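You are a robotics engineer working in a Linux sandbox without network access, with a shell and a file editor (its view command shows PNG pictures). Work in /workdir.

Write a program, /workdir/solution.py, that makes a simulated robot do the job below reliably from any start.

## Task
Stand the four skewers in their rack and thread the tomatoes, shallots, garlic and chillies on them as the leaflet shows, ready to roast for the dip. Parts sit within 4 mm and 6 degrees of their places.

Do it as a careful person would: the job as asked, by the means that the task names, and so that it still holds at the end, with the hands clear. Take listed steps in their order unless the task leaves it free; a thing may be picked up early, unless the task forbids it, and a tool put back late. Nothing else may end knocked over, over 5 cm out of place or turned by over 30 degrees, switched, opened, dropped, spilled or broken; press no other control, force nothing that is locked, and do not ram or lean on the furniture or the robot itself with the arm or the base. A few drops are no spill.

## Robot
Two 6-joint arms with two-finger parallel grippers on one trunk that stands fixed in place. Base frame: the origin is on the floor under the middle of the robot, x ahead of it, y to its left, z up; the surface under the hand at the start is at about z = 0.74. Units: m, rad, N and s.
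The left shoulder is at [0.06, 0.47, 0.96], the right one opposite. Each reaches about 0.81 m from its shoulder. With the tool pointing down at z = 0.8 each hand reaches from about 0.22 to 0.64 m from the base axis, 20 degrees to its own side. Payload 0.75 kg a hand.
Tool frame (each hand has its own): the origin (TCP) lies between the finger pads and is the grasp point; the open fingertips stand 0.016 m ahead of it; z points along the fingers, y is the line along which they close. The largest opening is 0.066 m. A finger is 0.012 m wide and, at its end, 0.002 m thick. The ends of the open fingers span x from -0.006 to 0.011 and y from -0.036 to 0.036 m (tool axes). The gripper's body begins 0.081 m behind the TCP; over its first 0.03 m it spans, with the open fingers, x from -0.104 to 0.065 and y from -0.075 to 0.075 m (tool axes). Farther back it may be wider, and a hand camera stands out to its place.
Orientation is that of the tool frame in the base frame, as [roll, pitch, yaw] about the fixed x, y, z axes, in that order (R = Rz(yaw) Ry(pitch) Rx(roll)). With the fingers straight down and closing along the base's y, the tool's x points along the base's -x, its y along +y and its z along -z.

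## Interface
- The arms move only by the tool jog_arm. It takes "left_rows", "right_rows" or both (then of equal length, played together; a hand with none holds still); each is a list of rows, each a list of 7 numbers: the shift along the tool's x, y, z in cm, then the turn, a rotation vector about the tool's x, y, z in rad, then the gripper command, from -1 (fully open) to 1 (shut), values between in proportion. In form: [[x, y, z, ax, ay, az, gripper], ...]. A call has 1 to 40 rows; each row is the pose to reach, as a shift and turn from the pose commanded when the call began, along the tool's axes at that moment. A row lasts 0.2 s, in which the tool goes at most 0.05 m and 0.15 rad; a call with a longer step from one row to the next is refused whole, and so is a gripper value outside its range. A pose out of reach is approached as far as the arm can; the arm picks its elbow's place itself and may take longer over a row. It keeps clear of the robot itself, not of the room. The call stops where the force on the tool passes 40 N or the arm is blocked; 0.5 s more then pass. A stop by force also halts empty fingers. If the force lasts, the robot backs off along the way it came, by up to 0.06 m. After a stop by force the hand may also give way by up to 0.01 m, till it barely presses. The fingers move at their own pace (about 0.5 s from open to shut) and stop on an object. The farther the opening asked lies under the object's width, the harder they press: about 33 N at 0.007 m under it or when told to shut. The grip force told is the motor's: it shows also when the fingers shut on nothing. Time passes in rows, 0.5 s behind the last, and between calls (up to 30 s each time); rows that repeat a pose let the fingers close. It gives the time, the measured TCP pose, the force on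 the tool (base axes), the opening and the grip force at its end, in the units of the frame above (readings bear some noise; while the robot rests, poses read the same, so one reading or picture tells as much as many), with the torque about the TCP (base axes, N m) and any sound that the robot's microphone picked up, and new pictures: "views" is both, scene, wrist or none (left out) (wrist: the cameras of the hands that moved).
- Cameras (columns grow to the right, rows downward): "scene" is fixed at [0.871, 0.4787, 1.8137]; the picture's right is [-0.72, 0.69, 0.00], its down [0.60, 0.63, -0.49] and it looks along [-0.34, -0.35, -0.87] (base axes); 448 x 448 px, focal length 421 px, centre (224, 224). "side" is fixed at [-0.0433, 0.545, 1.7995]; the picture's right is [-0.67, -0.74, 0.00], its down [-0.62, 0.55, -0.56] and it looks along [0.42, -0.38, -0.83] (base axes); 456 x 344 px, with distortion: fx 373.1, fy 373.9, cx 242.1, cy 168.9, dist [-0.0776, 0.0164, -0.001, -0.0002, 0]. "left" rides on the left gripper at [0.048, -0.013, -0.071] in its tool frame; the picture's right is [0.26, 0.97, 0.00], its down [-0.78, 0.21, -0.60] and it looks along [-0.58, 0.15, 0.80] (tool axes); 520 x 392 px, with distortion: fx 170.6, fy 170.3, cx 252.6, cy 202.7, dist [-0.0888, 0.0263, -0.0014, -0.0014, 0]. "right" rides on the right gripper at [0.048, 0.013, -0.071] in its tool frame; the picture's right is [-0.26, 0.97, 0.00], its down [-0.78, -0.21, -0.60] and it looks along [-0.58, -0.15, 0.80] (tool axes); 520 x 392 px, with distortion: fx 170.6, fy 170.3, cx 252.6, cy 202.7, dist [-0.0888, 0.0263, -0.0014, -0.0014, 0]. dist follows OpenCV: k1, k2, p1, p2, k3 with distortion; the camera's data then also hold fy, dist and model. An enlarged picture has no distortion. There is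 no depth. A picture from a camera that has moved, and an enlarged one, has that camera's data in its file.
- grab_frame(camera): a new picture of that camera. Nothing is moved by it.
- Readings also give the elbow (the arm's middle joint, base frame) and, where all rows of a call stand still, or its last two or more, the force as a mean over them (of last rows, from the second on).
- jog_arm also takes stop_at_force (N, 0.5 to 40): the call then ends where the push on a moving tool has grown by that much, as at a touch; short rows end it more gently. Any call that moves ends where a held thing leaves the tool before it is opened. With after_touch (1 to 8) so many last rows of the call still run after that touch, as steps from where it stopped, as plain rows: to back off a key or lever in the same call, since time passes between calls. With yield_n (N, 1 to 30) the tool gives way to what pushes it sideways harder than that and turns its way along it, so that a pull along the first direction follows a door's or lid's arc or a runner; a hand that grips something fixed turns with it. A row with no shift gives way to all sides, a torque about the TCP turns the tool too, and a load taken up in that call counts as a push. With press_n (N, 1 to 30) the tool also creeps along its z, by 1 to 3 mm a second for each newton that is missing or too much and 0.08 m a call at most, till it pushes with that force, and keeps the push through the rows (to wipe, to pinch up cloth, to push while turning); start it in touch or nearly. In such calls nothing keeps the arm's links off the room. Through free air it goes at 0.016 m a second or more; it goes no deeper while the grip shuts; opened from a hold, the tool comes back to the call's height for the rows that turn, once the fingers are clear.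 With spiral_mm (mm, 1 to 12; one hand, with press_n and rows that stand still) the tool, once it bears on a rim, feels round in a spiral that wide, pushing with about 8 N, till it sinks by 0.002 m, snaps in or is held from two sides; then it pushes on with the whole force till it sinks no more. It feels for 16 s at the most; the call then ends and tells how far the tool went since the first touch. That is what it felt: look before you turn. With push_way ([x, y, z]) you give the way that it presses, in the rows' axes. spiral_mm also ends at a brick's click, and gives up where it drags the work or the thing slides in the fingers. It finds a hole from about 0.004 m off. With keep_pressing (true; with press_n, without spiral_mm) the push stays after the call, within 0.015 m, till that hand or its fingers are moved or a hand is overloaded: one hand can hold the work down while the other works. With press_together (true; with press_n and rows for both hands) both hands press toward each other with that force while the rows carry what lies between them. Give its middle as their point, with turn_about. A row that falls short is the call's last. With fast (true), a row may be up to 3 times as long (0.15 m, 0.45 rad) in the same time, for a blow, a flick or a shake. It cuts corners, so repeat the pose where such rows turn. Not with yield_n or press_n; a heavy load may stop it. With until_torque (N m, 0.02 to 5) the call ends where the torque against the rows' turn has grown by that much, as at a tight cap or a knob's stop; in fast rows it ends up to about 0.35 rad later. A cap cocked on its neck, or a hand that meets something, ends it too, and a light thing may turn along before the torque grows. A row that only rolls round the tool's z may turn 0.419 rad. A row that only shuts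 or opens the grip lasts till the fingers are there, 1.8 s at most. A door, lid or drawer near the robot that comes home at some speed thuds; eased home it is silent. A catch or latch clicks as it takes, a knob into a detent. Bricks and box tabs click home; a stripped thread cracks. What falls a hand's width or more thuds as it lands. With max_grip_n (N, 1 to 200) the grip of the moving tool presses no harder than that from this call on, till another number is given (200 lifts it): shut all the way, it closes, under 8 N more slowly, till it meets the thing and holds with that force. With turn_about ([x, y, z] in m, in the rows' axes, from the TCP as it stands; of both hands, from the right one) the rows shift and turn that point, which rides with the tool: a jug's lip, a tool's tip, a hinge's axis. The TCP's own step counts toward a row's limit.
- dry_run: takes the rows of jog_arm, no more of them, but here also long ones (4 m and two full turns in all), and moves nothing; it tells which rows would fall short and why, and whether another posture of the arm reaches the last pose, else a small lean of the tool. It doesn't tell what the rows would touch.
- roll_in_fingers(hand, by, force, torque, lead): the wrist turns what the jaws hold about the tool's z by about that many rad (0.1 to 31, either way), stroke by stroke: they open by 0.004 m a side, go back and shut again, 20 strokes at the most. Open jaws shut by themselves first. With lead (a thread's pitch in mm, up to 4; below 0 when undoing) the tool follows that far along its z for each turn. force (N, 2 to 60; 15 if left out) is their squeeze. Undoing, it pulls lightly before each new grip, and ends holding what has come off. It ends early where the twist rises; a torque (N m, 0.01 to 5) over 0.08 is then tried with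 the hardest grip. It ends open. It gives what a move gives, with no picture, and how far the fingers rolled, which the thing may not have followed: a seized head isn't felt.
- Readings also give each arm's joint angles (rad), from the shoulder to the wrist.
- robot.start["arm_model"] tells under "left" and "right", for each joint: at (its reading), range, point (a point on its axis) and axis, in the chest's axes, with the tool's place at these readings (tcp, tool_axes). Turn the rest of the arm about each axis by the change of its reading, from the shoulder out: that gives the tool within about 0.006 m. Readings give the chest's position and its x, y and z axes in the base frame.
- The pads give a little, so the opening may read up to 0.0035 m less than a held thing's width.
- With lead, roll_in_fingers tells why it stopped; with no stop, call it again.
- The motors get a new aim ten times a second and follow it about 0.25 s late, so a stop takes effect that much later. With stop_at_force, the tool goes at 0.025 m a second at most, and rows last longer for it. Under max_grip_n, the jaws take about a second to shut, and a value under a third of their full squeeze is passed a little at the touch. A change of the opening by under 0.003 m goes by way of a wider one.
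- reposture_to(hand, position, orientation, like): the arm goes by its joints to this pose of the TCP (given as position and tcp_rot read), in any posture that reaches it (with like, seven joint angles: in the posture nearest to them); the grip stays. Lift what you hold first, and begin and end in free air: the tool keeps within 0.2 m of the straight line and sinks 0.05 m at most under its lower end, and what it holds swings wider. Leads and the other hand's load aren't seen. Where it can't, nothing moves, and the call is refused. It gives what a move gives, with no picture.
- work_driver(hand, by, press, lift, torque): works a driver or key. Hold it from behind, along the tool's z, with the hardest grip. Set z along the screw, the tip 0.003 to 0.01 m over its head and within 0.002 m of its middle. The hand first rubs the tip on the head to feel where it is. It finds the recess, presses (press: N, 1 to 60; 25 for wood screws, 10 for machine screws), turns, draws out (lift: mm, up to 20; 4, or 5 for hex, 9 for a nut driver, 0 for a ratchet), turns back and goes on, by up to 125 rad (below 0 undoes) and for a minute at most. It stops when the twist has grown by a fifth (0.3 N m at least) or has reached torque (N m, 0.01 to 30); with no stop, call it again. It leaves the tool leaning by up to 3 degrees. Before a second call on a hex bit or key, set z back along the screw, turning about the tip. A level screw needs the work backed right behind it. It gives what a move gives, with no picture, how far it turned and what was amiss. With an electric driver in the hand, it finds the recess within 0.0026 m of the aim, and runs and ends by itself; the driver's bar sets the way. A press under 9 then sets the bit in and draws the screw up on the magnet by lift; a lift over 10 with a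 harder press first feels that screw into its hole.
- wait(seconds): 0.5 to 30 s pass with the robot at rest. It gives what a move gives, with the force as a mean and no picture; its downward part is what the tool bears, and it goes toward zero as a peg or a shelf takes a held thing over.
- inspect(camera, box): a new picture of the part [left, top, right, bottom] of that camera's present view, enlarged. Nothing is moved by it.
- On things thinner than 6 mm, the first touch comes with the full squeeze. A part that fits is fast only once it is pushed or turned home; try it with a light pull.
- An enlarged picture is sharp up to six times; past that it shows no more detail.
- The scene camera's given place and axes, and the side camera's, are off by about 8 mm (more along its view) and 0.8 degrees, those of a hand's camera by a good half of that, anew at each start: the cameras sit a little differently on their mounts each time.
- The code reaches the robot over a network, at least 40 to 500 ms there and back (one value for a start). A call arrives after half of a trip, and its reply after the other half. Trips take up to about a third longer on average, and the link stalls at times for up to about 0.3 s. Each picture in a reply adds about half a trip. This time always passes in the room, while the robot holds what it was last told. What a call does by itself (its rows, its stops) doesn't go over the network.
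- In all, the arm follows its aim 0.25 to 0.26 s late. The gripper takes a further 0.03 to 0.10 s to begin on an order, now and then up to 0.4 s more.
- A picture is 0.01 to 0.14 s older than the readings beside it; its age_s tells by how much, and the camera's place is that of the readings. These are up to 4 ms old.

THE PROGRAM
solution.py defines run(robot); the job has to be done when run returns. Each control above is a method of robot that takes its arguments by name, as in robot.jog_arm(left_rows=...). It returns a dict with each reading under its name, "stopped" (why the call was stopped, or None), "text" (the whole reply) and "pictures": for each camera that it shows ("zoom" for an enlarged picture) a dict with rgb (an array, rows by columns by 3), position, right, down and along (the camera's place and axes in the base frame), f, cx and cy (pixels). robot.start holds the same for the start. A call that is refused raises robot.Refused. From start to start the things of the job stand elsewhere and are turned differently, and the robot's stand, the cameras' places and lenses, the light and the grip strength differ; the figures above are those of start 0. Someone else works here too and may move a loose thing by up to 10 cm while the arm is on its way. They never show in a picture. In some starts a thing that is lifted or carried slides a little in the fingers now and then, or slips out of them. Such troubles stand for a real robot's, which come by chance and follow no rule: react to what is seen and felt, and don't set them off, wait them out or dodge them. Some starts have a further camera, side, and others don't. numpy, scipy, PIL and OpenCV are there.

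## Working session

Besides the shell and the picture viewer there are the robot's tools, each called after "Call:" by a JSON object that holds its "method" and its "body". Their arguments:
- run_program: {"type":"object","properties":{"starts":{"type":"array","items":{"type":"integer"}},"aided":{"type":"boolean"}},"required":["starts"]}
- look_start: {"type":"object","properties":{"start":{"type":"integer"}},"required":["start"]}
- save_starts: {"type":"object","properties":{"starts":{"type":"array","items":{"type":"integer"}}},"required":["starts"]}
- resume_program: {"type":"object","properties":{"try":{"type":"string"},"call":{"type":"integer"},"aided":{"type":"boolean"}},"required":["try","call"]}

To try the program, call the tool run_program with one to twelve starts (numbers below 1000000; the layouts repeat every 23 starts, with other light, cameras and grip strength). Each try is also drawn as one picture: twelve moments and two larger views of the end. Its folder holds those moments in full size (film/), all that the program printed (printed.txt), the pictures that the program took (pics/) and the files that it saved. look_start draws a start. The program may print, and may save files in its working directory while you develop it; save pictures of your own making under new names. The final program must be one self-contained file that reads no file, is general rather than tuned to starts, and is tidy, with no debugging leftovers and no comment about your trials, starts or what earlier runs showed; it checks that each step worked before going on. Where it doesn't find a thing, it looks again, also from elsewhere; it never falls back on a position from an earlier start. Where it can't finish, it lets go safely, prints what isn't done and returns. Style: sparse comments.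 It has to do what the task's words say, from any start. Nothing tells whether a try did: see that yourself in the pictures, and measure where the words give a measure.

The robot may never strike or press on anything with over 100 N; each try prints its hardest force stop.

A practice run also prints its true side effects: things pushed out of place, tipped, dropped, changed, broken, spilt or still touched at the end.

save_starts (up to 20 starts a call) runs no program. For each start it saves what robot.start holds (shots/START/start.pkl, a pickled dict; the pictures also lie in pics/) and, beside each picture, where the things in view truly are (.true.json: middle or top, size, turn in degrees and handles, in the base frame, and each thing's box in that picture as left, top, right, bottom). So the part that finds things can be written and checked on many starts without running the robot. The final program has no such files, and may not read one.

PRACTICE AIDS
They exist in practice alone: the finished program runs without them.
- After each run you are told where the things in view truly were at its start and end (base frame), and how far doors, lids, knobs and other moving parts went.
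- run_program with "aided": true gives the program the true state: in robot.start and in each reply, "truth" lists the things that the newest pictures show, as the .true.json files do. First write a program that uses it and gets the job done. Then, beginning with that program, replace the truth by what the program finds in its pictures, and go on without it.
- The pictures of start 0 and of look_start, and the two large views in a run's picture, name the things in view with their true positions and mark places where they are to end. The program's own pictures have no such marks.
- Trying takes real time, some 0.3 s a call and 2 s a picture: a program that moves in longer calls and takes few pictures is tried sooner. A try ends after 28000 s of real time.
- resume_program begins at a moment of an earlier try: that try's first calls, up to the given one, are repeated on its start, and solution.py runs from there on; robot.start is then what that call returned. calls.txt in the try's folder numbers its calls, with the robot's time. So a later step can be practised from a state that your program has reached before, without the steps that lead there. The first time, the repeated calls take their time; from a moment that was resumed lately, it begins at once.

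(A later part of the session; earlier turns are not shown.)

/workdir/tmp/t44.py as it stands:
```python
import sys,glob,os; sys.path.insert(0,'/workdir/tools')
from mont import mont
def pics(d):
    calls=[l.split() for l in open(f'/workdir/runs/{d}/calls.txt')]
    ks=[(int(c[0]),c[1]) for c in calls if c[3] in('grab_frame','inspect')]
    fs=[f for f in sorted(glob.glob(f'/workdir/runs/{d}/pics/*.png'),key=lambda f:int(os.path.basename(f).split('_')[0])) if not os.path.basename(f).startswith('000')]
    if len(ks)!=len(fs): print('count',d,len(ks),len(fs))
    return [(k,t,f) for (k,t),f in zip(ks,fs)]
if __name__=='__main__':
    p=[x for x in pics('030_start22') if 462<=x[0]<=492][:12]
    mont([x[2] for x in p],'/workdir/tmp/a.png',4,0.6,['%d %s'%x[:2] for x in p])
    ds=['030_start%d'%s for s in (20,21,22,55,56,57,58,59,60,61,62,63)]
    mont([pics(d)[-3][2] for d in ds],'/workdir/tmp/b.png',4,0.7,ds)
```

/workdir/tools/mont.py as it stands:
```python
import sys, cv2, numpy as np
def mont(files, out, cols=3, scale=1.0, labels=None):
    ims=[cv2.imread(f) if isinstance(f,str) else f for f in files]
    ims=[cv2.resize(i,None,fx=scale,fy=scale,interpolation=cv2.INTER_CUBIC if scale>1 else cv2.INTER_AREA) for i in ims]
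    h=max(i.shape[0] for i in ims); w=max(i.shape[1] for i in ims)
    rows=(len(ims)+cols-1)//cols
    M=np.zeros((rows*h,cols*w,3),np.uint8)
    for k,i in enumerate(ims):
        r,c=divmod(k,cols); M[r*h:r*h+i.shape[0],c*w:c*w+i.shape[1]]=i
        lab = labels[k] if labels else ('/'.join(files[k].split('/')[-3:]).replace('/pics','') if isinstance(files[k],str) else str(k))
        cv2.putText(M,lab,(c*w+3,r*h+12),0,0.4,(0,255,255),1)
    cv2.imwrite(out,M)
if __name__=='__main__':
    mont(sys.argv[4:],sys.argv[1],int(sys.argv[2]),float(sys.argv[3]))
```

```bash
cd /workdir; cmp solution.py tmp/final_034.py && echo same; cat > tmp/t61.py <<'E'
import sys; sys.path.insert(0,'/workdir/tmp'); sys.path.insert(0,'/workdir/tools')
from t44 import pics
from mont import mont
run=sys.argv[1]; fs=[];ls=[]
for s in sys.argv[2:]:
    d='%s_start%s'%(run,s); p=pics(d)
    for x in p[-8::2]: fs.append(x[2]); ls.append('%s %s'%(s,x[0]))
    calls=[l.split() for l in open(f'/workdir/runs/{d}/calls.txt')]
    g=[int(c[0]) for c in calls if c[3]=='grab_frame']
    print(s,len(calls),g[29:] if len(g)<50 else (len(g),g[29:45],g[-12:]))
mont(fs,'/workdir/tmp/b.png',8,0.4,ls)
E
python tmp/t61.py 034 76 77 78 79 80 81 82 83 84 85 86 89
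```

```text
same
76 870 [74, 84, 86, 100, 129, 156, 181, 213]
77 867 [126, 136, 138, 151, 177, 202, 227]
78 795 [72, 82, 84, 95, 120, 146, 170]
79 1062 [114, 124, 126, 162, 173, 175, 189, 215, 239, 266]
80 758 [81, 107, 132, 159, 604, 606]
81 885 [91, 98, 100, 120, 131, 133, 144, 172, 198, 209, 243]
82 941 [107, 117, 119, 131, 155, 181, 207]
83 884 [88, 98, 100, 112, 136, 162, 186]
84 835 [88, 98, 100, 111, 137, 165, 189, 350]
85 823 [89, 99, 101, 113, 138, 164, 189]
86 819 [73, 84, 86, 98, 124, 150, 176]
89 826 [73, 84, 86, 99, 124, 150, 176]
```

View /workdir/tmp/b.png

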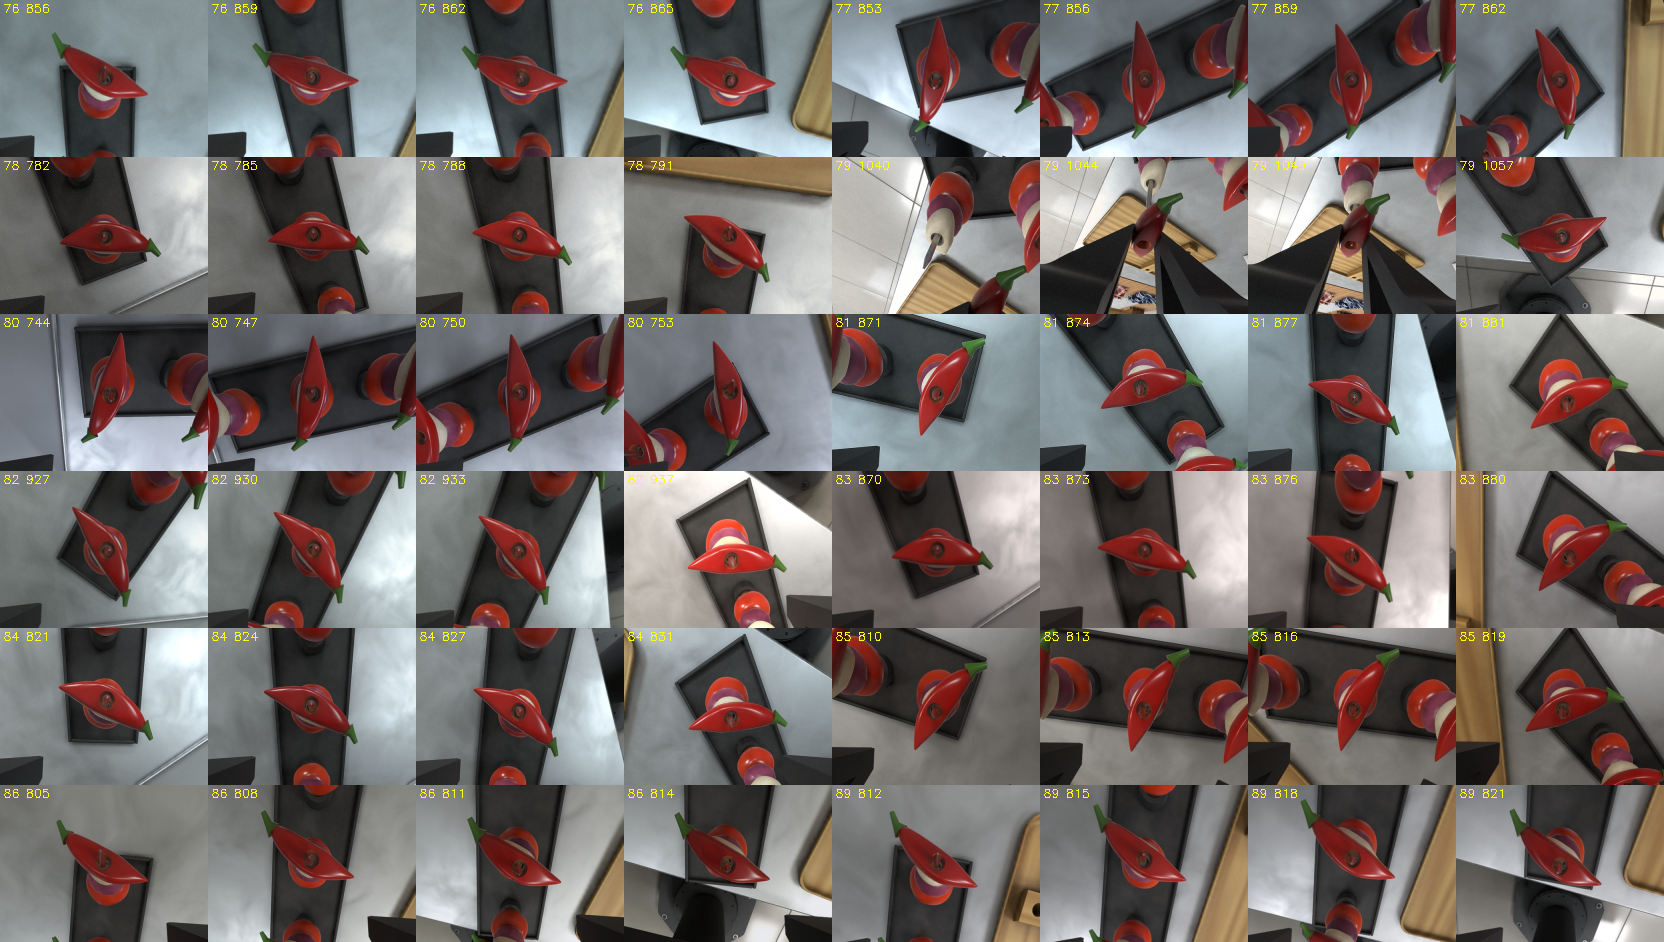

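```bash
cd /workdir; cat > tmp/t62.py <<'E'
import sys; sys.path.insert(0,'/workdir/tmp'); sys.path.insert(0,'/workdir/tools')
from t44 import pics
from mont import mont
fs=[];ls=[]
for s,k,a,b in [(76,213,4,4),(80,604,10,6),(81,209,4,4),(84,350,4,4)]:
    p=pics('034_start%d'%s); i=[x[0] for x in p].index(k)
    for x in p[i-a:i+b]: fs.append(x[2]); ls.append('%d %s'%(s,x[0]))
mont(fs,'/workdir/tmp/b.png',8,0.4,ls)
p=pics('034_start79')[-40:]
mont([x[2] for x in p],'/workdir/tmp/a.png',8,0.4,['%d %s'%x[:2] for x in p])
E
python tmp/t62.py
```

```text
(no output)
```

View /workdir/tmp/a.png

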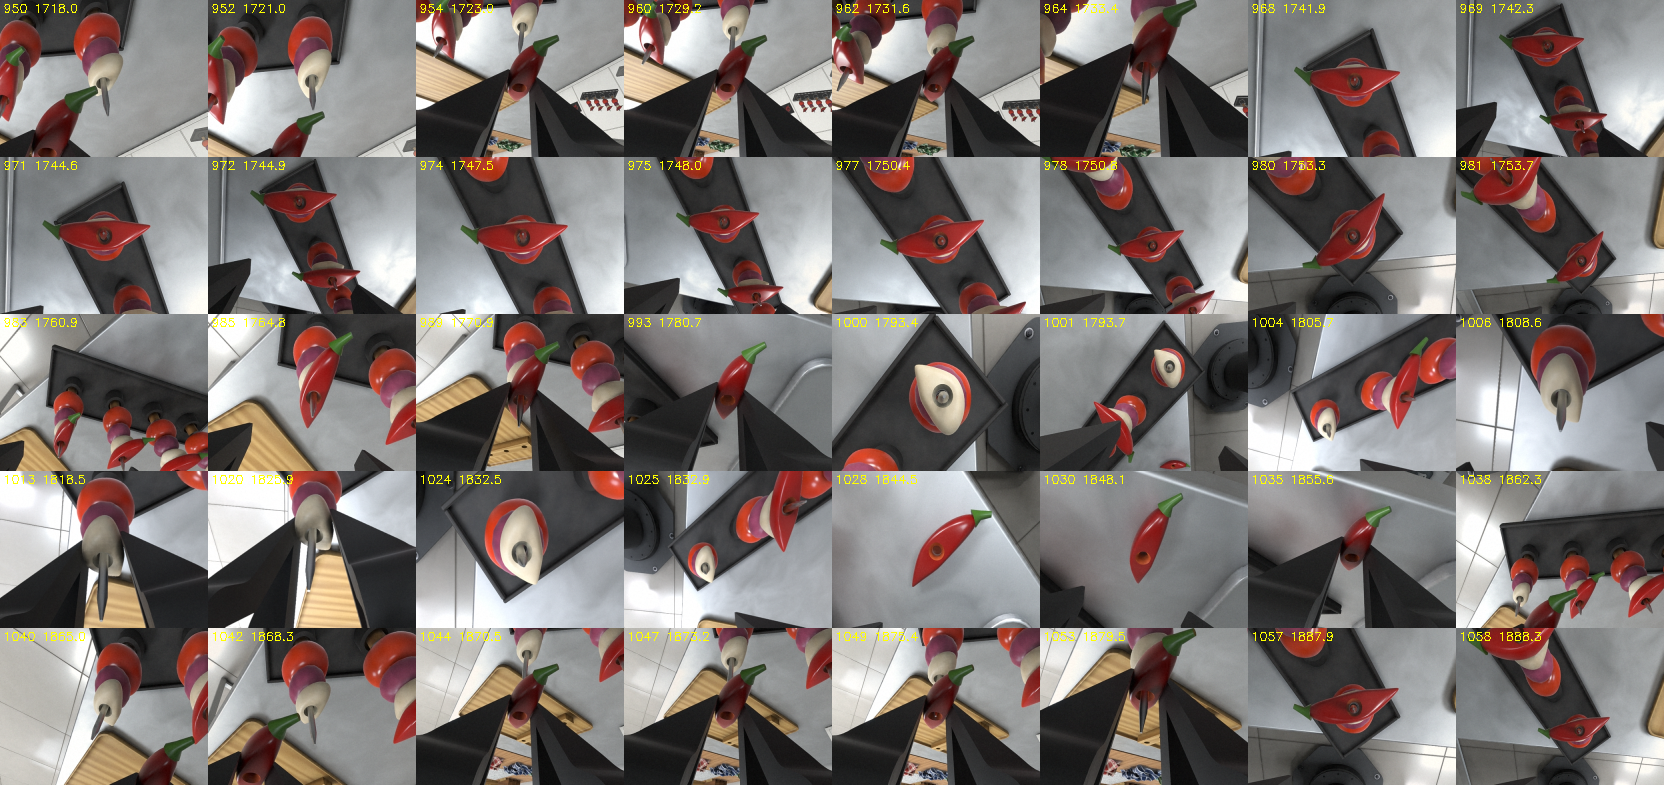

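View /workdir/tmp/b.png

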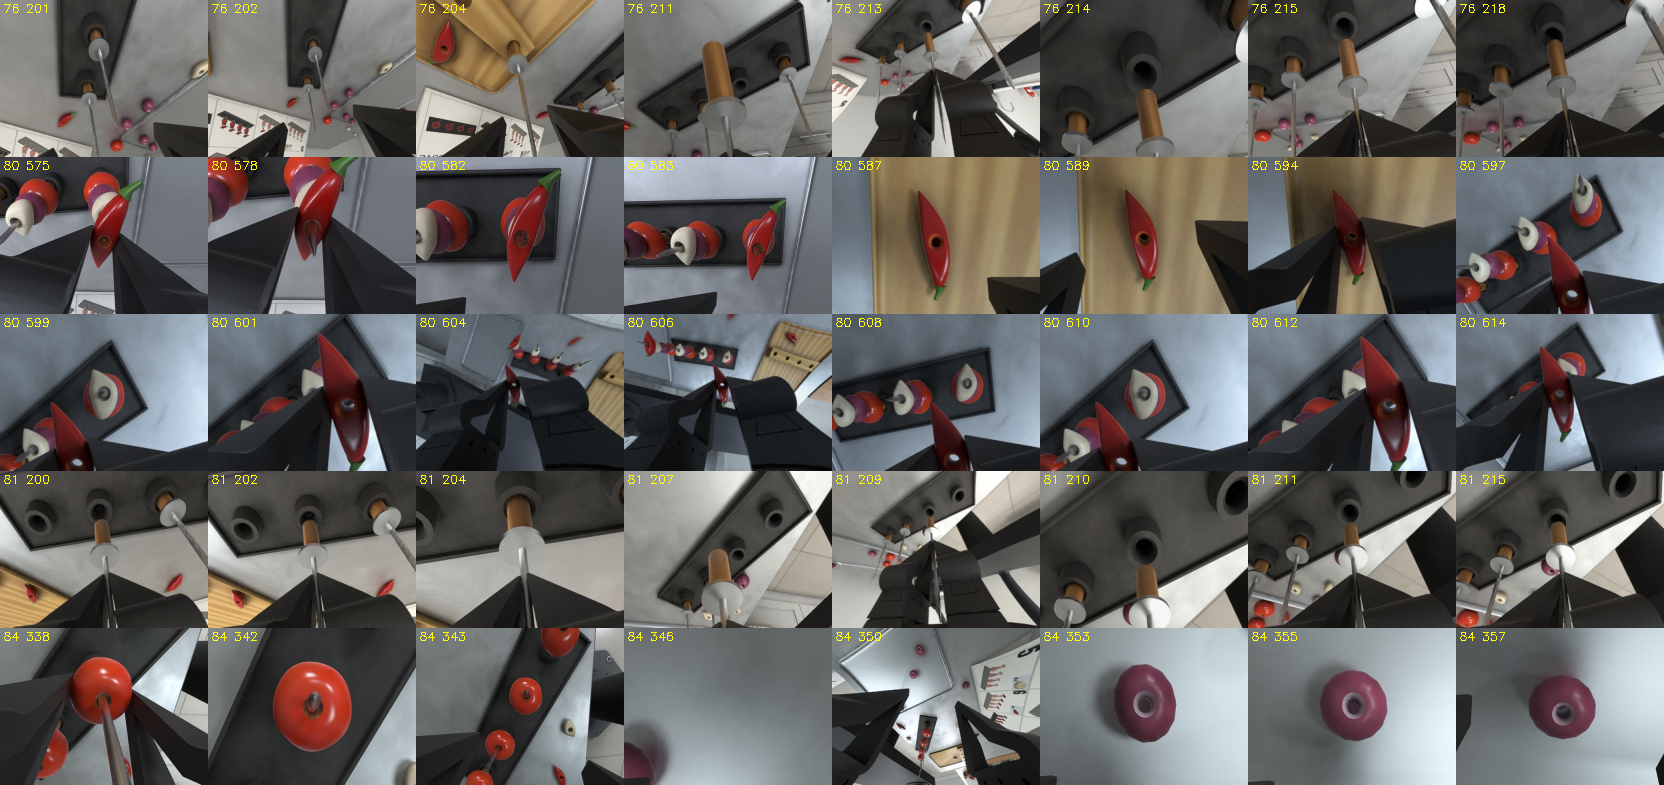

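Call:
{"method": "run_program", "body": {"starts": [87,88,90,91,92,93,94,95,96,97,98,102]}}

```text
start 87: the program ran to its end; ended at 1762 s after 1186 calls; force stops 0; side effects: none; picture: runs/035_start87/film.png
truly, at the start (base frame, m): skewer rack middle [0.504, 0.149, 0.756], turned 92.0 degrees; skewer middle [0.519, -0.06, 0.826], turned -89.0 degrees; skewer middle [0.52, -0.12, 0.826], turned -89.0 degrees; skewer middle [0.52, -0.18, 0.826], turned -89.0 degrees; skewer middle [0.521, -0.24, 0.826], turned -89.0 degrees; small tomato middle [0.428, 0.426, 0.761], turned 45.0 degrees; small tomato middle [0.364, 0.307, 0.756], turned -158.0 degrees; small tomato middle [0.445, 0.678, 0.756], turned -64.0 degrees; small tomato middle [0.6, 0.494, 0.761], turned 13.0 degrees; shallot middle [0.494, 0.46, 0.758], turned -105.0 degrees; shallot middle [0.291, 0.673, 0.753], turned -120.0 degrees; shallot middle [0.371, 0.224, 0.753], turned -103.0 degrees; shallot middle [0.43, 0.524, 0.758], turned 25.0 degrees; garlic clove middle [0.287, 0.252, 0.748], turned 175.0 degrees; garlic clove middle [0.629, 0.299, 0.748], turned -146.0 degrees; garlic clove middle [0.652, 0.379, 0.748], turned -52.0 degrees
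truly, at the end (base frame, m): skewer rack middle [0.396, 0.142, 0.756], turned 130.0 degrees; skewer middle [0.328, 0.222, 0.829], turned -58.0 degrees; skewer middle [0.464, 0.062, 0.829], turned -94.0 degrees; skewer middle [0.418, 0.115, 0.829], turned -119.0 degrees; skewer middle [0.374, 0.168, 0.829], turned 171.0 degrees; small tomato middle [0.419, 0.116, 0.815], turned 156.0 degrees; small tomato middle [0.464, 0.063, 0.815], turned -178.0 degrees; small tomato middle [0.328, 0.221, 0.815], turned -174.0 degrees; small tomato middle [0.373, 0.168, 0.815], turned 97.0 degrees; shallot middle [0.374, 0.169, 0.845], turned -162.0 degrees; shallot middle [0.419, 0.115, 0.845], turned -160.0 degrees; shallot middle [0.464, 0.062, 0.845], turned 21.0 degrees; shallot middle [0.329, 0.221, 0.845], turned -160.0 degrees; garlic clove middle [0.464, 0.061, 0.867], turned 20.0 degrees; garlic clove middle [0.374, 0.169, 0.867], turned 20.0 degrees; garlic clove middle [0.418, 0.116, 0.867], turned 19.0 degrees
All four skewers are threaded.

start 88: the program ran to its end; ended at 1589 s after 917 calls; force stops 1, the hardest at 40 N; side effects: none; picture: runs/035_start88/film.png
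truly, at the start (base frame, m): skewer rack middle [0.468, -0.016, 0.756], turned -96.0 degrees; skewer middle [0.533, -0.257, 0.826], turned -88.0 degrees; skewer middle [0.535, -0.317, 0.826], turned -88.0 degrees; skewer middle [0.537, -0.377, 0.826], turned -88.0 degrees; skewer middle [0.539, -0.436, 0.826], turned -88.0 degrees; small tomato middle [0.511, 0.47, 0.756], turned 148.0 degrees; small tomato middle [0.329, 0.381, 0.761], turned 94.0 degrees; small tomato middle [0.486, 0.301, 0.761], turned -132.0 degrees; small tomato middle [0.595, 0.211, 0.762], turned -132.0 degrees; shallot middle [0.465, 0.537, 0.753], turned 65.0 degrees; shallot middle [0.324, 0.143, 0.753], turned -155.0 degrees; shallot middle [0.4, 0.545, 0.753], turned -38.0 degrees; shallot middle [0.615, 0.093, 0.753], turned 38.0 degrees; garlic clove middle [0.573, 0.305, 0.753], turned -140.0 degrees; garlic clove middle [0.318, 0.045, 0.748], turned -80.0 degrees; garlic clove middle [0.726, 0.225, 0.748], turned -84.0 degrees
truly, at the end (base frame, m): skewer rack middle [0.437, 0.001, 0.756], turned -110.0 degrees; skewer middle [0.402, -0.098, 0.829], turned -92.0 degrees; skewer middle [0.426, -0.031, 0.829], turned -88.0 degrees; skewer middle [0.449, 0.034, 0.829], turned -109.0 degrees; skewer middle [0.473, 0.101, 0.829], turned 161.0 degrees; small tomato middle [0.473, 0.101, 0.815], turned -42.0 degrees; small tomato middle [0.449, 0.035, 0.815], turned 74.0 degrees; small tomato middle [0.425, -0.031, 0.815], turned -152.0 degrees; small tomato middle [0.401, -0.098, 0.815], turned -142.0 degrees; shallot middle [0.449, 0.034, 0.845], turned 139.0 degrees; shallot middle [0.401, -0.097, 0.845], turned -41.0 degrees; shallot middle [0.427, -0.032, 0.845], turned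 -39.0 degrees; shallot middle [0.474, 0.101, 0.845], turned -41.0 degrees; garlic clove middle [0.473, 0.1, 0.867], turned -40.0 degrees; garlic clove middle [0.425, -0.032, 0.867], turned -40.0 degrees; garlic clove middle [0.449, 0.034, 0.867], turned -42.0 degrees
All four skewers are threaded.

start 90: the program ran to its end; ended at 1476 s after 850 calls; force stops 0; side effects: none; picture: runs/035_start90/film.png
truly, at the start (base frame, m): skewer rack middle [0.495, 0.078, 0.756], turned -32.0 degrees; skewer middle [0.464, -0.211, 0.826], turned -83.0 degrees; skewer middle [0.472, -0.271, 0.826], turned -83.0 degrees; skewer middle [0.479, -0.33, 0.826], turned -83.0 degrees; skewer middle [0.487, -0.39, 0.826], turned -83.0 degrees; small tomato middle [0.469, 0.584, 0.756], turned 145.0 degrees; small tomato middle [0.521, 0.334, 0.761], turned 168.0 degrees; small tomato middle [0.522, 0.465, 0.761], turned 80.0 degrees; small tomato middle [0.7, 0.326, 0.756], turned -66.0 degrees; shallot middle [0.312, 0.115, 0.753], turned -117.0 degrees; shallot middle [0.322, 0.514, 0.754], turned 164.0 degrees; shallot middle [0.295, 0.171, 0.753], turned -165.0 degrees; shallot middle [0.34, 0.31, 0.758], turned -19.0 degrees; garlic clove middle [0.403, 0.287, 0.753], turned 134.0 degrees; garlic clove middle [0.292, 0.461, 0.753], turned -166.0 degrees; garlic clove middle [0.507, 0.225, 0.748], turned 142.0 degrees
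truly, at the end (base frame, m): skewer rack middle [0.349, 0.061, 0.756], turned 1.0 degrees; skewer middle [0.454, 0.062, 0.829], turned 2.0 degrees; skewer middle [0.384, 0.061, 0.829], turned -48.0 degrees; skewer middle [0.314, 0.06, 0.829], turned -10.0 degrees; skewer middle [0.244, 0.06, 0.829], turned -92.0 degrees; small tomato middle [0.383, 0.061, 0.815], turned -165.0 degrees; small tomato middle [0.454, 0.062, 0.815], turned 48.0 degrees; small tomato middle [0.244, 0.059, 0.815], turned -120.0 degrees; small tomato middle [0.314, 0.06, 0.815], turned -145.0 degrees; shallot middle [0.455, 0.062, 0.845], turned 71.0 degrees; shallot middle [0.244, 0.06, 0.845], turned 69.0 degrees; shallot middle [0.314, 0.061, 0.845], turned 70.0 degrees; shallot middle [0.385, 0.061, 0.845], turned 71.0 degrees; garlic clove middle [0.314, 0.061, 0.867], turned -110.0 degrees; garlic clove middle [0.385, 0.062, 0.867], turned -110.0 degrees; garlic clove middle [0.454, 0.063, 0.867], turned -110.0 degrees
All four skewers are threaded.

start 91: the program ran to its end; ended at 1287 s after 820 calls; force stops 0; side effects: none; picture: runs/035_start91/film.png
truly, at the start (base frame, m): skewer rack middle [0.539, -0.035, 0.756], turned -176.0 degrees; skewer middle [0.52, -0.181, 0.826], turned -90.0 degrees; skewer middle [0.521, -0.241, 0.826], turned -90.0 degrees; skewer middle [0.521, -0.301, 0.826], turned -90.0 degrees; skewer middle [0.521, -0.361, 0.826], turned -90.0 degrees; small tomato middle [0.518, 0.195, 0.756], turned 175.0 degrees; small tomato middle [0.577, 0.35, 0.761], turned 32.0 degrees; small tomato middle [0.433, 0.383, 0.761], turned -37.0 degrees; small tomato middle [0.658, 0.409, 0.756], turned 26.0 degrees; shallot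 middle [0.545, 0.108, 0.753], turned 48.0 degrees; shallot middle [0.292, 0.12, 0.753], turned 80.0 degrees; shallot middle [0.479, 0.586, 0.753], turned -126.0 degrees; shallot middle [0.605, 0.472, 0.758], turned -20.0 degrees; garlic clove middle [0.301, 0.554, 0.748], turned -66.0 degrees; garlic clove middle [0.668, 0.12, 0.748], turned -42.0 degrees; garlic clove middle [0.485, 0.122, 0.748], turned 28.0 degrees
truly, at the end (base frame, m): skewer rack middle [0.402, -0.011, 0.756], turned -161.0 degrees; skewer middle [0.435, 0.0, 0.829], turned -2.0 degrees; skewer middle [0.369, -0.022, 0.829], turned 11.0 degrees; skewer middle [0.501, 0.023, 0.829], turned 163.0 degrees; skewer middle [0.303, -0.045, 0.829], turned -81.0 degrees; small tomato middle [0.368, -0.022, 0.815], turned -55.0 degrees; small tomato middle [0.303, -0.045, 0.815], turned 22.0 degrees; small tomato middle [0.434, 0.001, 0.815], turned 133.0 degrees; small tomato middle [0.501, 0.024, 0.815], turned -54.0 degrees; shallot middle [0.435, 0.0, 0.845], turned 91.0 degrees; shallot middle [0.369, -0.023, 0.845], turned -92.0 degrees; shallot middle [0.304, -0.045, 0.845], turned 89.0 degrees; shallot middle [0.501, 0.023, 0.845], turned -91.0 degrees; garlic clove middle [0.369, -0.022, 0.867], turned -92.0 degrees; garlic clove middle [0.502, 0.023, 0.867], turned -90.0 degrees; garlic clove middle [0.303, -0.046, 0.867], turned -91.0 degrees
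All four skewers are threaded.

start 92: the program ran to its end; ended at 1242 s after 758 calls; force stops 0; side effects: none; picture: runs/035_start92/film.png
truly, at the start (base frame, m): skewer rack middle [0.518, 0.068, 0.756], turned 1.0 degrees; skewer middle [0.528, -0.174, 0.826], turned -93.0 degrees; skewer middle [0.526, -0.234, 0.826], turned -93.0 degrees; skewer middle [0.523, -0.294, 0.826], turned -93.0 degrees; skewer middle [0.52, -0.354, 0.826], turned -93.0 degrees; small tomato middle [0.356, 0.547, 0.756], turned 93.0 degrees; small tomato middle [0.615, 0.573, 0.756], turned -161.0 degrees; small tomato middle [0.583, 0.329, 0.761], turned 130.0 degrees; small tomato middle [0.472, 0.278, 0.761], turned -63.0 degrees; shallot middle [0.32, 0.465, 0.758], turned -168.0 degrees; shallot middle [0.337, 0.128, 0.753], turned 10.0 degrees; shallot middle [0.461, 0.433, 0.758], turned 179.0 degrees; shallot middle [0.308, 0.185, 0.753], turned -10.0 degrees; garlic clove middle [0.317, -0.044, 0.748], turned -136.0 degrees; garlic clove middle [0.669, 0.266, 0.748], turned -86.0 degrees; garlic clove middle [0.676, 0.403, 0.748], turned -43.0 degrees
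truly, at the end (base frame, m): skewer rack middle [0.398, 0.055, 0.756], turned 3.0 degrees; skewer middle [0.503, 0.059, 0.829], turned -63.0 degrees; skewer middle [0.433, 0.056, 0.829], turned -101.0 degrees; skewer middle [0.363, 0.053, 0.829], turned -150.0 degrees; skewer middle [0.293, 0.05, 0.829], turned -97.0 degrees; small tomato middle [0.363, 0.054, 0.815], turned 93.0 degrees; small tomato middle [0.293, 0.051, 0.815], turned -101.0 degrees; small tomato middle [0.502, 0.06, 0.815], turned 165.0 degrees; small tomato middle [0.432, 0.057, 0.815], turned 87.0 degrees; shallot middle [0.364, 0.052, 0.845], turned 73.0 degrees; shallot middle [0.432, 0.057, 0.845], turned 72.0 degrees; shallot middle [0.502, 0.06, 0.845], turned -105.0 degrees; shallot middle [0.294, 0.051, 0.845], turned -106.0 degrees; garlic clove middle [0.363, 0.053, 0.867], turned -108.0 degrees; garlic clove middle [0.503, 0.059, 0.867], turned -107.0 degrees; garlic clove middle [0.293, 0.051, 0.867], turned -108.0 degrees
All four skewers are threaded.

start 93: the program ran to its end; ended at 1485 s after 813 calls; force stops 0; side effects: none; picture: runs/035_start93/film.png
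truly, at the start (base frame, m): skewer rack middle [0.502, 0.091, 0.756], turned -97.0 degrees; skewer middle [0.516, -0.118, 0.826], turned -90.0 degrees; skewer middle [0.517, -0.178, 0.826], turned -90.0 degrees; skewer middle [0.517, -0.238, 0.826], turned -90.0 degrees; skewer middle [0.518, -0.298, 0.826], turned -90.0 degrees; small tomato middle [0.515, 0.444, 0.761], turned -94.0 degrees; small tomato middle [0.53, 0.643, 0.756], turned 142.0 degrees; small tomato middle [0.655, 0.134, 0.756], turned 173.0 degrees; small tomato middle [0.696, 0.424, 0.756], turned 124.0 degrees; shallot middle [0.553, 0.275, 0.753], turned 21.0 degrees; shallot middle [0.333, 0.619, 0.753], turned -176.0 degrees; shallot middle [0.553, 0.58, 0.753], turned -33.0 degrees; shallot middle [0.346, 0.441, 0.758], turned -75.0 degrees; garlic clove middle [0.271, 0.44, 0.748], turned 35.0 degrees; garlic clove middle [0.396, 0.495, 0.753], turned 120.0 degrees; garlic clove middle [0.294, 0.12, 0.748], turned -23.0 degrees
truly, at the end (base frame, m): skewer rack middle [0.399, 0.111, 0.756], turned -67.0 degrees; skewer middle [0.44, 0.014, 0.829], turned -87.0 degrees; skewer middle [0.413, 0.079, 0.829], turned -159.0 degrees; skewer middle [0.385, 0.143, 0.829], turned -97.0 degrees; skewer middle [0.358, 0.208, 0.829], turned -100.0 degrees; small tomato middle [0.386, 0.143, 0.815], turned -115.0 degrees; small tomato middle [0.413, 0.079, 0.815], turned 103.0 degrees; small tomato middle [0.44, 0.014, 0.815], turned -117.0 degrees; small tomato middle [0.359, 0.208, 0.815], turned 124.0 degrees; shallot middle [0.412, 0.078, 0.845], turned 4.0 degrees; shallot middle [0.358, 0.207, 0.845], turned 4.0 degrees; shallot middle [0.385, 0.144, 0.845], turned 4.0 degrees;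 shallot middle [0.441, 0.015, 0.845], turned 3.0 degrees; garlic clove middle [0.385, 0.143, 0.867], turned 1.0 degrees; garlic clove middle [0.413, 0.079, 0.867], turned 2.0 degrees; garlic clove middle [0.359, 0.208, 0.867], turned 2.0 degrees
All four skewers are threaded.

start 94: the program ran to its end; ended at 1439 s after 921 calls; force stops 3, the hardest at 40 N; side effects: none; picture: runs/035_start94/film.png
truly, at the start (base frame, m): skewer rack middle [0.416, 0.027, 0.756], turned 166.0 degrees; skewer middle [0.533, -0.216, 0.826], turned -83.0 degrees; skewer middle [0.54, -0.276, 0.826], turned -83.0 degrees; skewer middle [0.548, -0.335, 0.826], turned -83.0 degrees; skewer middle [0.556, -0.395, 0.826], turned -83.0 degrees; small tomato middle [0.323, 0.49, 0.756], turned 49.0 degrees; small tomato middle [0.472, 0.532, 0.756], turned -79.0 degrees; small tomato middle [0.65, 0.159, 0.756], turned -69.0 degrees; small tomato middle [0.332, 0.375, 0.761], turned 148.0 degrees; shallot middle [0.395, 0.206, 0.758], turned -8.0 degrees; shallot middle [0.432, 0.256, 0.758], turned 81.0 degrees; shallot middle [0.661, 0.487, 0.753], turned 152.0 degrees; shallot middle [0.482, 0.302, 0.758], turned -144.0 degrees; garlic clove middle [0.266, 0.318, 0.748], turned -17.0 degrees; garlic clove middle [0.268, 0.4, 0.748], turned -72.0 degrees; garlic clove middle [0.489, 0.379, 0.753], turned 132.0 degrees
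truly, at the end (base frame, m): skewer rack middle [0.403, 0.078, 0.756], turned 176.0 degrees; skewer middle [0.507, 0.07, 0.829], turned -23.0 degrees; skewer middle [0.438, 0.075, 0.829], turned -133.0 degrees; skewer middle [0.368, 0.08, 0.829], turned -99.0 degrees; skewer middle [0.298, 0.085, 0.829], turned -72.0 degrees; small tomato middle [0.438, 0.075, 0.815], turned 20.0 degrees; small tomato middle [0.368, 0.08, 0.815], turned -129.0 degrees; small tomato middle [0.506, 0.069, 0.815], turned -179.0 degrees; small tomato middle [0.298, 0.085, 0.815], turned 89.0 degrees; shallot middle [0.299, 0.085, 0.845], turned -114.0 degrees; shallot middle [0.438, 0.076, 0.845], turned 65.0 degrees; shallot middle [0.367, 0.081, 0.845], turned -114.0 degrees; shallot middle [0.506, 0.07, 0.845], turned -115.0 degrees; garlic clove middle [0.367, 0.081, 0.867], turned -115.0 degrees; garlic clove middle [0.298, 0.086, 0.867], turned -115.0 degrees; garlic clove middle [0.508, 0.069, 0.867], turned -114.0 degrees
All four skewers are threaded.

start 95: the program ran to its end; ended at 1238 s after 787 calls; force stops 0; side effects: none; picture: runs/035_start95/film.png
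truly, at the start (base frame, m): skewer rack middle [0.507, 0.032, 0.756], turned -90.0 degrees; skewer middle [0.519, -0.221, 0.826], turned -93.0 degrees; skewer middle [0.516, -0.281, 0.826], turned -93.0 degrees; skewer middle [0.513, -0.341, 0.826], turned -93.0 degrees; skewer middle [0.51, -0.401, 0.826], turned -93.0 degrees; small tomato middle [0.587, 0.385, 0.761], turned -38.0 degrees; small tomato middle [0.335, 0.344, 0.761], turned 33.0 degrees; small tomato middle [0.55, 0.262, 0.762], turned 116.0 degrees; small tomato middle [0.52, 0.52, 0.758], turned 45.0 degrees; shallot middle [0.429, 0.182, 0.753], turned -94.0 degrees; shallot middle [0.364, 0.185, 0.753], turned 5.0 degrees; shallot middle [0.721, 0.298, 0.753], turned 121.0 degrees; shallot middle [0.613, 0.068, 0.753], turned 122.0 degrees; garlic clove middle [0.332, 0.417, 0.753], turned 147.0 degrees; garlic clove middle [0.659, 0.455, 0.748], turned 177.0 degrees; garlic clove middle [0.416, 0.562, 0.748], turned 82.0 degrees
truly, at the end (base frame, m): skewer rack middle [0.398, 0.043, 0.756], turned -135.0 degrees; skewer middle [0.324, -0.031, 0.829], turned -101.0 degrees; skewer middle [0.374, 0.019, 0.829], turned 107.0 degrees; skewer middle [0.423, 0.068, 0.829], turned -93.0 degrees; skewer middle [0.473, 0.117, 0.829], turned -72.0 degrees; small tomato middle [0.324, -0.031, 0.815], turned -48.0 degrees; small tomato middle [0.373, 0.019, 0.815], turned 123.0 degrees; small tomato middle [0.474, 0.117, 0.815], turned -95.0 degrees; small tomato middle [0.424, 0.068, 0.815], turned 133.0 degrees; shallot middle [0.325, -0.03, 0.845], turned -66.0 degrees; shallot middle [0.423, 0.068, 0.845], turned 117.0 degrees; shallot middle [0.374, 0.019, 0.845], turned 116.0 degrees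; shallot middle [0.472, 0.117, 0.845], turned 114.0 degrees; garlic clove middle [0.374, 0.019, 0.867], turned -66.0 degrees; garlic clove middle [0.424, 0.068, 0.867], turned -66.0 degrees; garlic clove middle [0.324, -0.031, 0.867], turned -66.0 degrees
All four skewers are threaded.

start 96: the program ran to its end; ended at 1408 s after 786 calls; force stops 0; side effects: none; picture: runs/035_start96/film.png
truly, at the start (base frame, m): skewer rack middle [0.474, 0.02, 0.756], turned -168.0 degrees; skewer middle [0.527, -0.18, 0.826], turned -90.0 degrees; skewer middle [0.527, -0.24, 0.826], turned -90.0 degrees; skewer middle [0.527, -0.3, 0.826], turned -90.0 degrees; skewer middle [0.527, -0.36, 0.826], turned -90.0 degrees; small tomato middle [0.402, 0.571, 0.756], turned 19.0 degrees; small tomato middle [0.545, 0.552, 0.756], turned 158.0 degrees; small tomato middle [0.43, 0.161, 0.756], turned 144.0 degrees; small tomato middle [0.726, 0.276, 0.756], turned 124.0 degrees; shallot middle [0.414, 0.422, 0.758], turned 48.0 degrees; shallot middle [0.476, 0.564, 0.753], turned -126.0 degrees; shallot middle [0.342, 0.146, 0.753], turned 155.0 degrees; shallot middle [0.619, 0.551, 0.753], turned -9.0 degrees; garlic clove middle [0.657, 0.132, 0.748], turned 101.0 degrees; garlic clove middle [0.359, 0.446, 0.753], turned -61.0 degrees; garlic clove middle [0.369, 0.287, 0.753], turned 73.0 degrees
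truly, at the end (base frame, m): skewer rack middle [0.416, 0.061, 0.756], turned -156.0 degrees; skewer middle [0.512, 0.104, 0.829], turned -50.0 degrees; skewer middle [0.384, 0.048, 0.829], turned -28.0 degrees; skewer middle [0.448, 0.076, 0.829], turned -86.0 degrees; skewer middle [0.32, 0.019, 0.829], turned -98.0 degrees; small tomato middle [0.385, 0.048, 0.815], turned -91.0 degrees; small tomato middle [0.32, 0.019, 0.815], turned 148.0 degrees; small tomato middle [0.449, 0.076, 0.815], turned 125.0 degrees; small tomato middle [0.513, 0.103, 0.815], turned 35.0 degrees; shallot middle [0.321, 0.02, 0.845], turned -87.0 degrees; shallot middle [0.449, 0.076, 0.845], turned -86.0 degrees; shallot middle [0.385, 0.047, 0.845], turned 95.0 degrees; shallot middle [0.512, 0.104, 0.845], turned -84.0 degrees; garlic clove middle [0.512, 0.104, 0.867], turned -87.0 degrees; garlic clove middle [0.385, 0.048, 0.867], turned -87.0 degrees; garlic clove middle [0.32, 0.02, 0.867], turned -87.0 degrees
All four skewers are threaded.

start 97: the program ran to its end; ended at 1265 s after 799 calls; force stops 0; side effects: none; picture: runs/035_start97/film.png
truly, at the start (base frame, m): skewer rack middle [0.561, 0.021, 0.756], turned 9.0 degrees; skewer middle [0.572, -0.119, 0.826], turned -87.0 degrees; skewer middle [0.576, -0.179, 0.826], turned -87.0 degrees; skewer middle [0.579, -0.239, 0.826], turned -87.0 degrees; skewer middle [0.582, -0.299, 0.826], turned -87.0 degrees; small tomato middle [0.361, 0.248, 0.756], turned -7.0 degrees; small tomato middle [0.583, 0.581, 0.756], turned 70.0 degrees; small tomato middle [0.756, 0.346, 0.756], turned -88.0 degrees; small tomato middle [0.369, 0.575, 0.756], turned -114.0 degrees; shallot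 middle [0.525, 0.183, 0.753], turned -162.0 degrees; shallot middle [0.365, 0.179, 0.753], turned 171.0 degrees; shallot middle [0.667, 0.153, 0.753], turned -114.0 degrees; shallot middle [0.659, 0.331, 0.758], turned -3.0 degrees; garlic clove middle [0.468, 0.335, 0.753], turned 78.0 degrees; garlic clove middle [0.424, 0.179, 0.748], turned -140.0 degrees; garlic clove middle [0.444, 0.414, 0.753], turned 78.0 degrees
truly, at the end (base frame, m): skewer rack middle [0.459, 0.044, 0.756], turned 26.0 degrees; skewer middle [0.428, 0.029, 0.829], turned -18.0 degrees; skewer middle [0.491, 0.058, 0.829], turned -122.0 degrees; skewer middle [0.365, -0.002, 0.829], turned -87.0 degrees; skewer middle [0.554, 0.09, 0.829], turned -96.0 degrees; small tomato middle [0.427, 0.029, 0.815], turned 113.0 degrees; small tomato middle [0.364, -0.003, 0.815], turned -40.0 degrees; small tomato middle [0.491, 0.057, 0.815], turned -117.0 degrees; small tomato middle [0.554, 0.089, 0.815], turned 76.0 degrees; shallot middle [0.49, 0.058, 0.845], turned -83.0 degrees; shallot middle [0.428, 0.028, 0.845], turned -83.0 degrees; shallot middle [0.365, -0.002, 0.845], turned -85.0 degrees; shallot middle [0.555, 0.089, 0.845], turned -85.0 degrees; garlic clove middle [0.554, 0.089, 0.867], turned -85.0 degrees; garlic clove middle [0.365, -0.002, 0.867], turned -85.0 degrees; garlic clove middle [0.428, 0.028, 0.867], turned -85.0 degrees
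All four skewers are threaded.

start 98: the program ran to its end; ended at 1407 s after 899 calls; force stops 0; side effects: none; picture: runs/035_start98/film.png
truly, at the start (base frame, m): skewer rack middle [0.542, 0.049, 0.756], turned -92.0 degrees; skewer middle [0.587, -0.195, 0.826], turned -91.0 degrees; skewer middle [0.586, -0.255, 0.826], turned -91.0 degrees; skewer middle [0.584, -0.315, 0.826], turned -91.0 degrees; skewer middle [0.583, -0.375, 0.826], turned -91.0 degrees; small tomato middle [0.544, 0.459, 0.761], turned 153.0 degrees; small tomato middle [0.603, 0.591, 0.756], turned 1.0 degrees; small tomato middle [0.627, 0.454, 0.761], turned -132.0 degrees; small tomato middle [0.687, 0.21, 0.756], turned -34.0 degrees; shallot middle [0.551, 0.371, 0.758], turned -88.0 degrees; shallot middle [0.655, 0.115, 0.753], turned 27.0 degrees; shallot middle [0.386, 0.1, 0.753], turned 69.0 degrees; shallot middle [0.531, 0.302, 0.758], turned 96.0 degrees; garlic clove middle [0.345, -0.021, 0.748], turned -114.0 degrees; garlic clove middle [0.447, 0.084, 0.748], turned -158.0 degrees; garlic clove middle [0.333, 0.125, 0.748], turned -132.0 degrees
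truly, at the end (base frame, m): skewer rack middle [0.46, 0.027, 0.756], turned -113.0 degrees; skewer middle [0.418, -0.069, 0.829], turned -97.0 degrees; skewer middle [0.446, -0.005, 0.829], turned -91.0 degrees; skewer middle [0.473, 0.06, 0.829], turned -72.0 degrees; skewer middle [0.501, 0.124, 0.829], turned -91.0 degrees; small tomato middle [0.473, 0.061, 0.815], turned -167.0 degrees; small tomato middle [0.445, -0.004, 0.815], turned -49.0 degrees; small tomato middle [0.501, 0.124, 0.815], turned 149.0 degrees; small tomato middle [0.418, -0.069, 0.815], turned -6.0 degrees; shallot middle [0.446, -0.005, 0.845], turned -44.0 degrees; shallot middle [0.501, 0.123, 0.845], turned -43.0 degrees; shallot middle [0.418, -0.069, 0.845], turned 140.0 degrees; shallot middle [0.474, 0.06, 0.845], turned 135.0 degrees; garlic clove middle [0.502, 0.124, 0.867], turned -45.0 degrees; garlic clove middle [0.419, -0.069, 0.867], turned -43.0 degrees; garlic clove middle [0.474, 0.06, 0.867], turned -44.0 degrees
All four skewers are threaded.

start 102: the program ran to its end; ended at 1734 s after 1064 calls; force stops 0; side effects: none; picture: runs/035_start102/film.png
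truly, at the start (base frame, m): skewer rack middle [0.612, 0.042, 0.756], turned -177.0 degrees; skewer middle [0.631, -0.219, 0.826], turned -95.0 degrees; skewer middle [0.626, -0.278, 0.826], turned -95.0 degrees; skewer middle [0.62, -0.338, 0.826], turned -95.0 degrees; skewer middle [0.615, -0.398, 0.826], turned -95.0 degrees; small tomato middle [0.514, 0.297, 0.761], turned -59.0 degrees; small tomato middle [0.408, 0.421, 0.761], turned -67.0 degrees; small tomato middle [0.676, 0.154, 0.756], turned -139.0 degrees; small tomato middle [0.57, 0.161, 0.756], turned -66.0 degrees; shallot middle [0.416, 0.022, 0.753], turned 123.0 degrees; shallot middle [0.433, 0.142, 0.753], turned -4.0 degrees; shallot middle [0.507, 0.167, 0.753], turned -169.0 degrees; shallot middle [0.527, 0.433, 0.758], turned 79.0 degrees; garlic clove middle [0.61, 0.319, 0.753], turned 52.0 degrees; garlic clove middle [0.735, 0.282, 0.748], turned -118.0 degrees; garlic clove middle [0.587, 0.498, 0.748], turned -108.0 degrees
truly, at the end (base frame, m): skewer rack middle [0.485, 0.004, 0.756], turned -140.0 degrees; skewer middle [0.565, 0.071, 0.829], turned -43.0 degrees; skewer middle [0.511, 0.027, 0.829], turned -16.0 degrees; skewer middle [0.458, -0.018, 0.829], turned -82.0 degrees; skewer middle [0.404, -0.063, 0.829], turned -76.0 degrees; small tomato middle [0.566, 0.071, 0.815], turned -119.0 degrees; small tomato middle [0.512, 0.026, 0.815], turned -134.0 degrees; small tomato middle [0.458, -0.018, 0.815], turned -149.0 degrees; small tomato middle [0.405, -0.062, 0.815], turned 33.0 degrees; shallot middle [0.404, -0.063, 0.845], turned 110.0 degrees; shallot middle [0.566, 0.071, 0.845], turned -70.0 degrees; shallot middle [0.512, 0.026, 0.845], turned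 110.0 degrees; shallot middle [0.458, -0.019, 0.845], turned 108.0 degrees; garlic clove middle [0.566, 0.07, 0.867], turned -71.0 degrees; garlic clove middle [0.735, 0.282, 0.748], turned -118.0 degrees; garlic clove middle [0.458, -0.017, 0.867], turned -70.0 degrees
Gave up: Trouble('no way to bring a garlic to its place')
Not done: place 1 has no chilli; place 2 has no garlic; place 2 has no chilli; place 3 has no chilli; place 4 has no chilli
```

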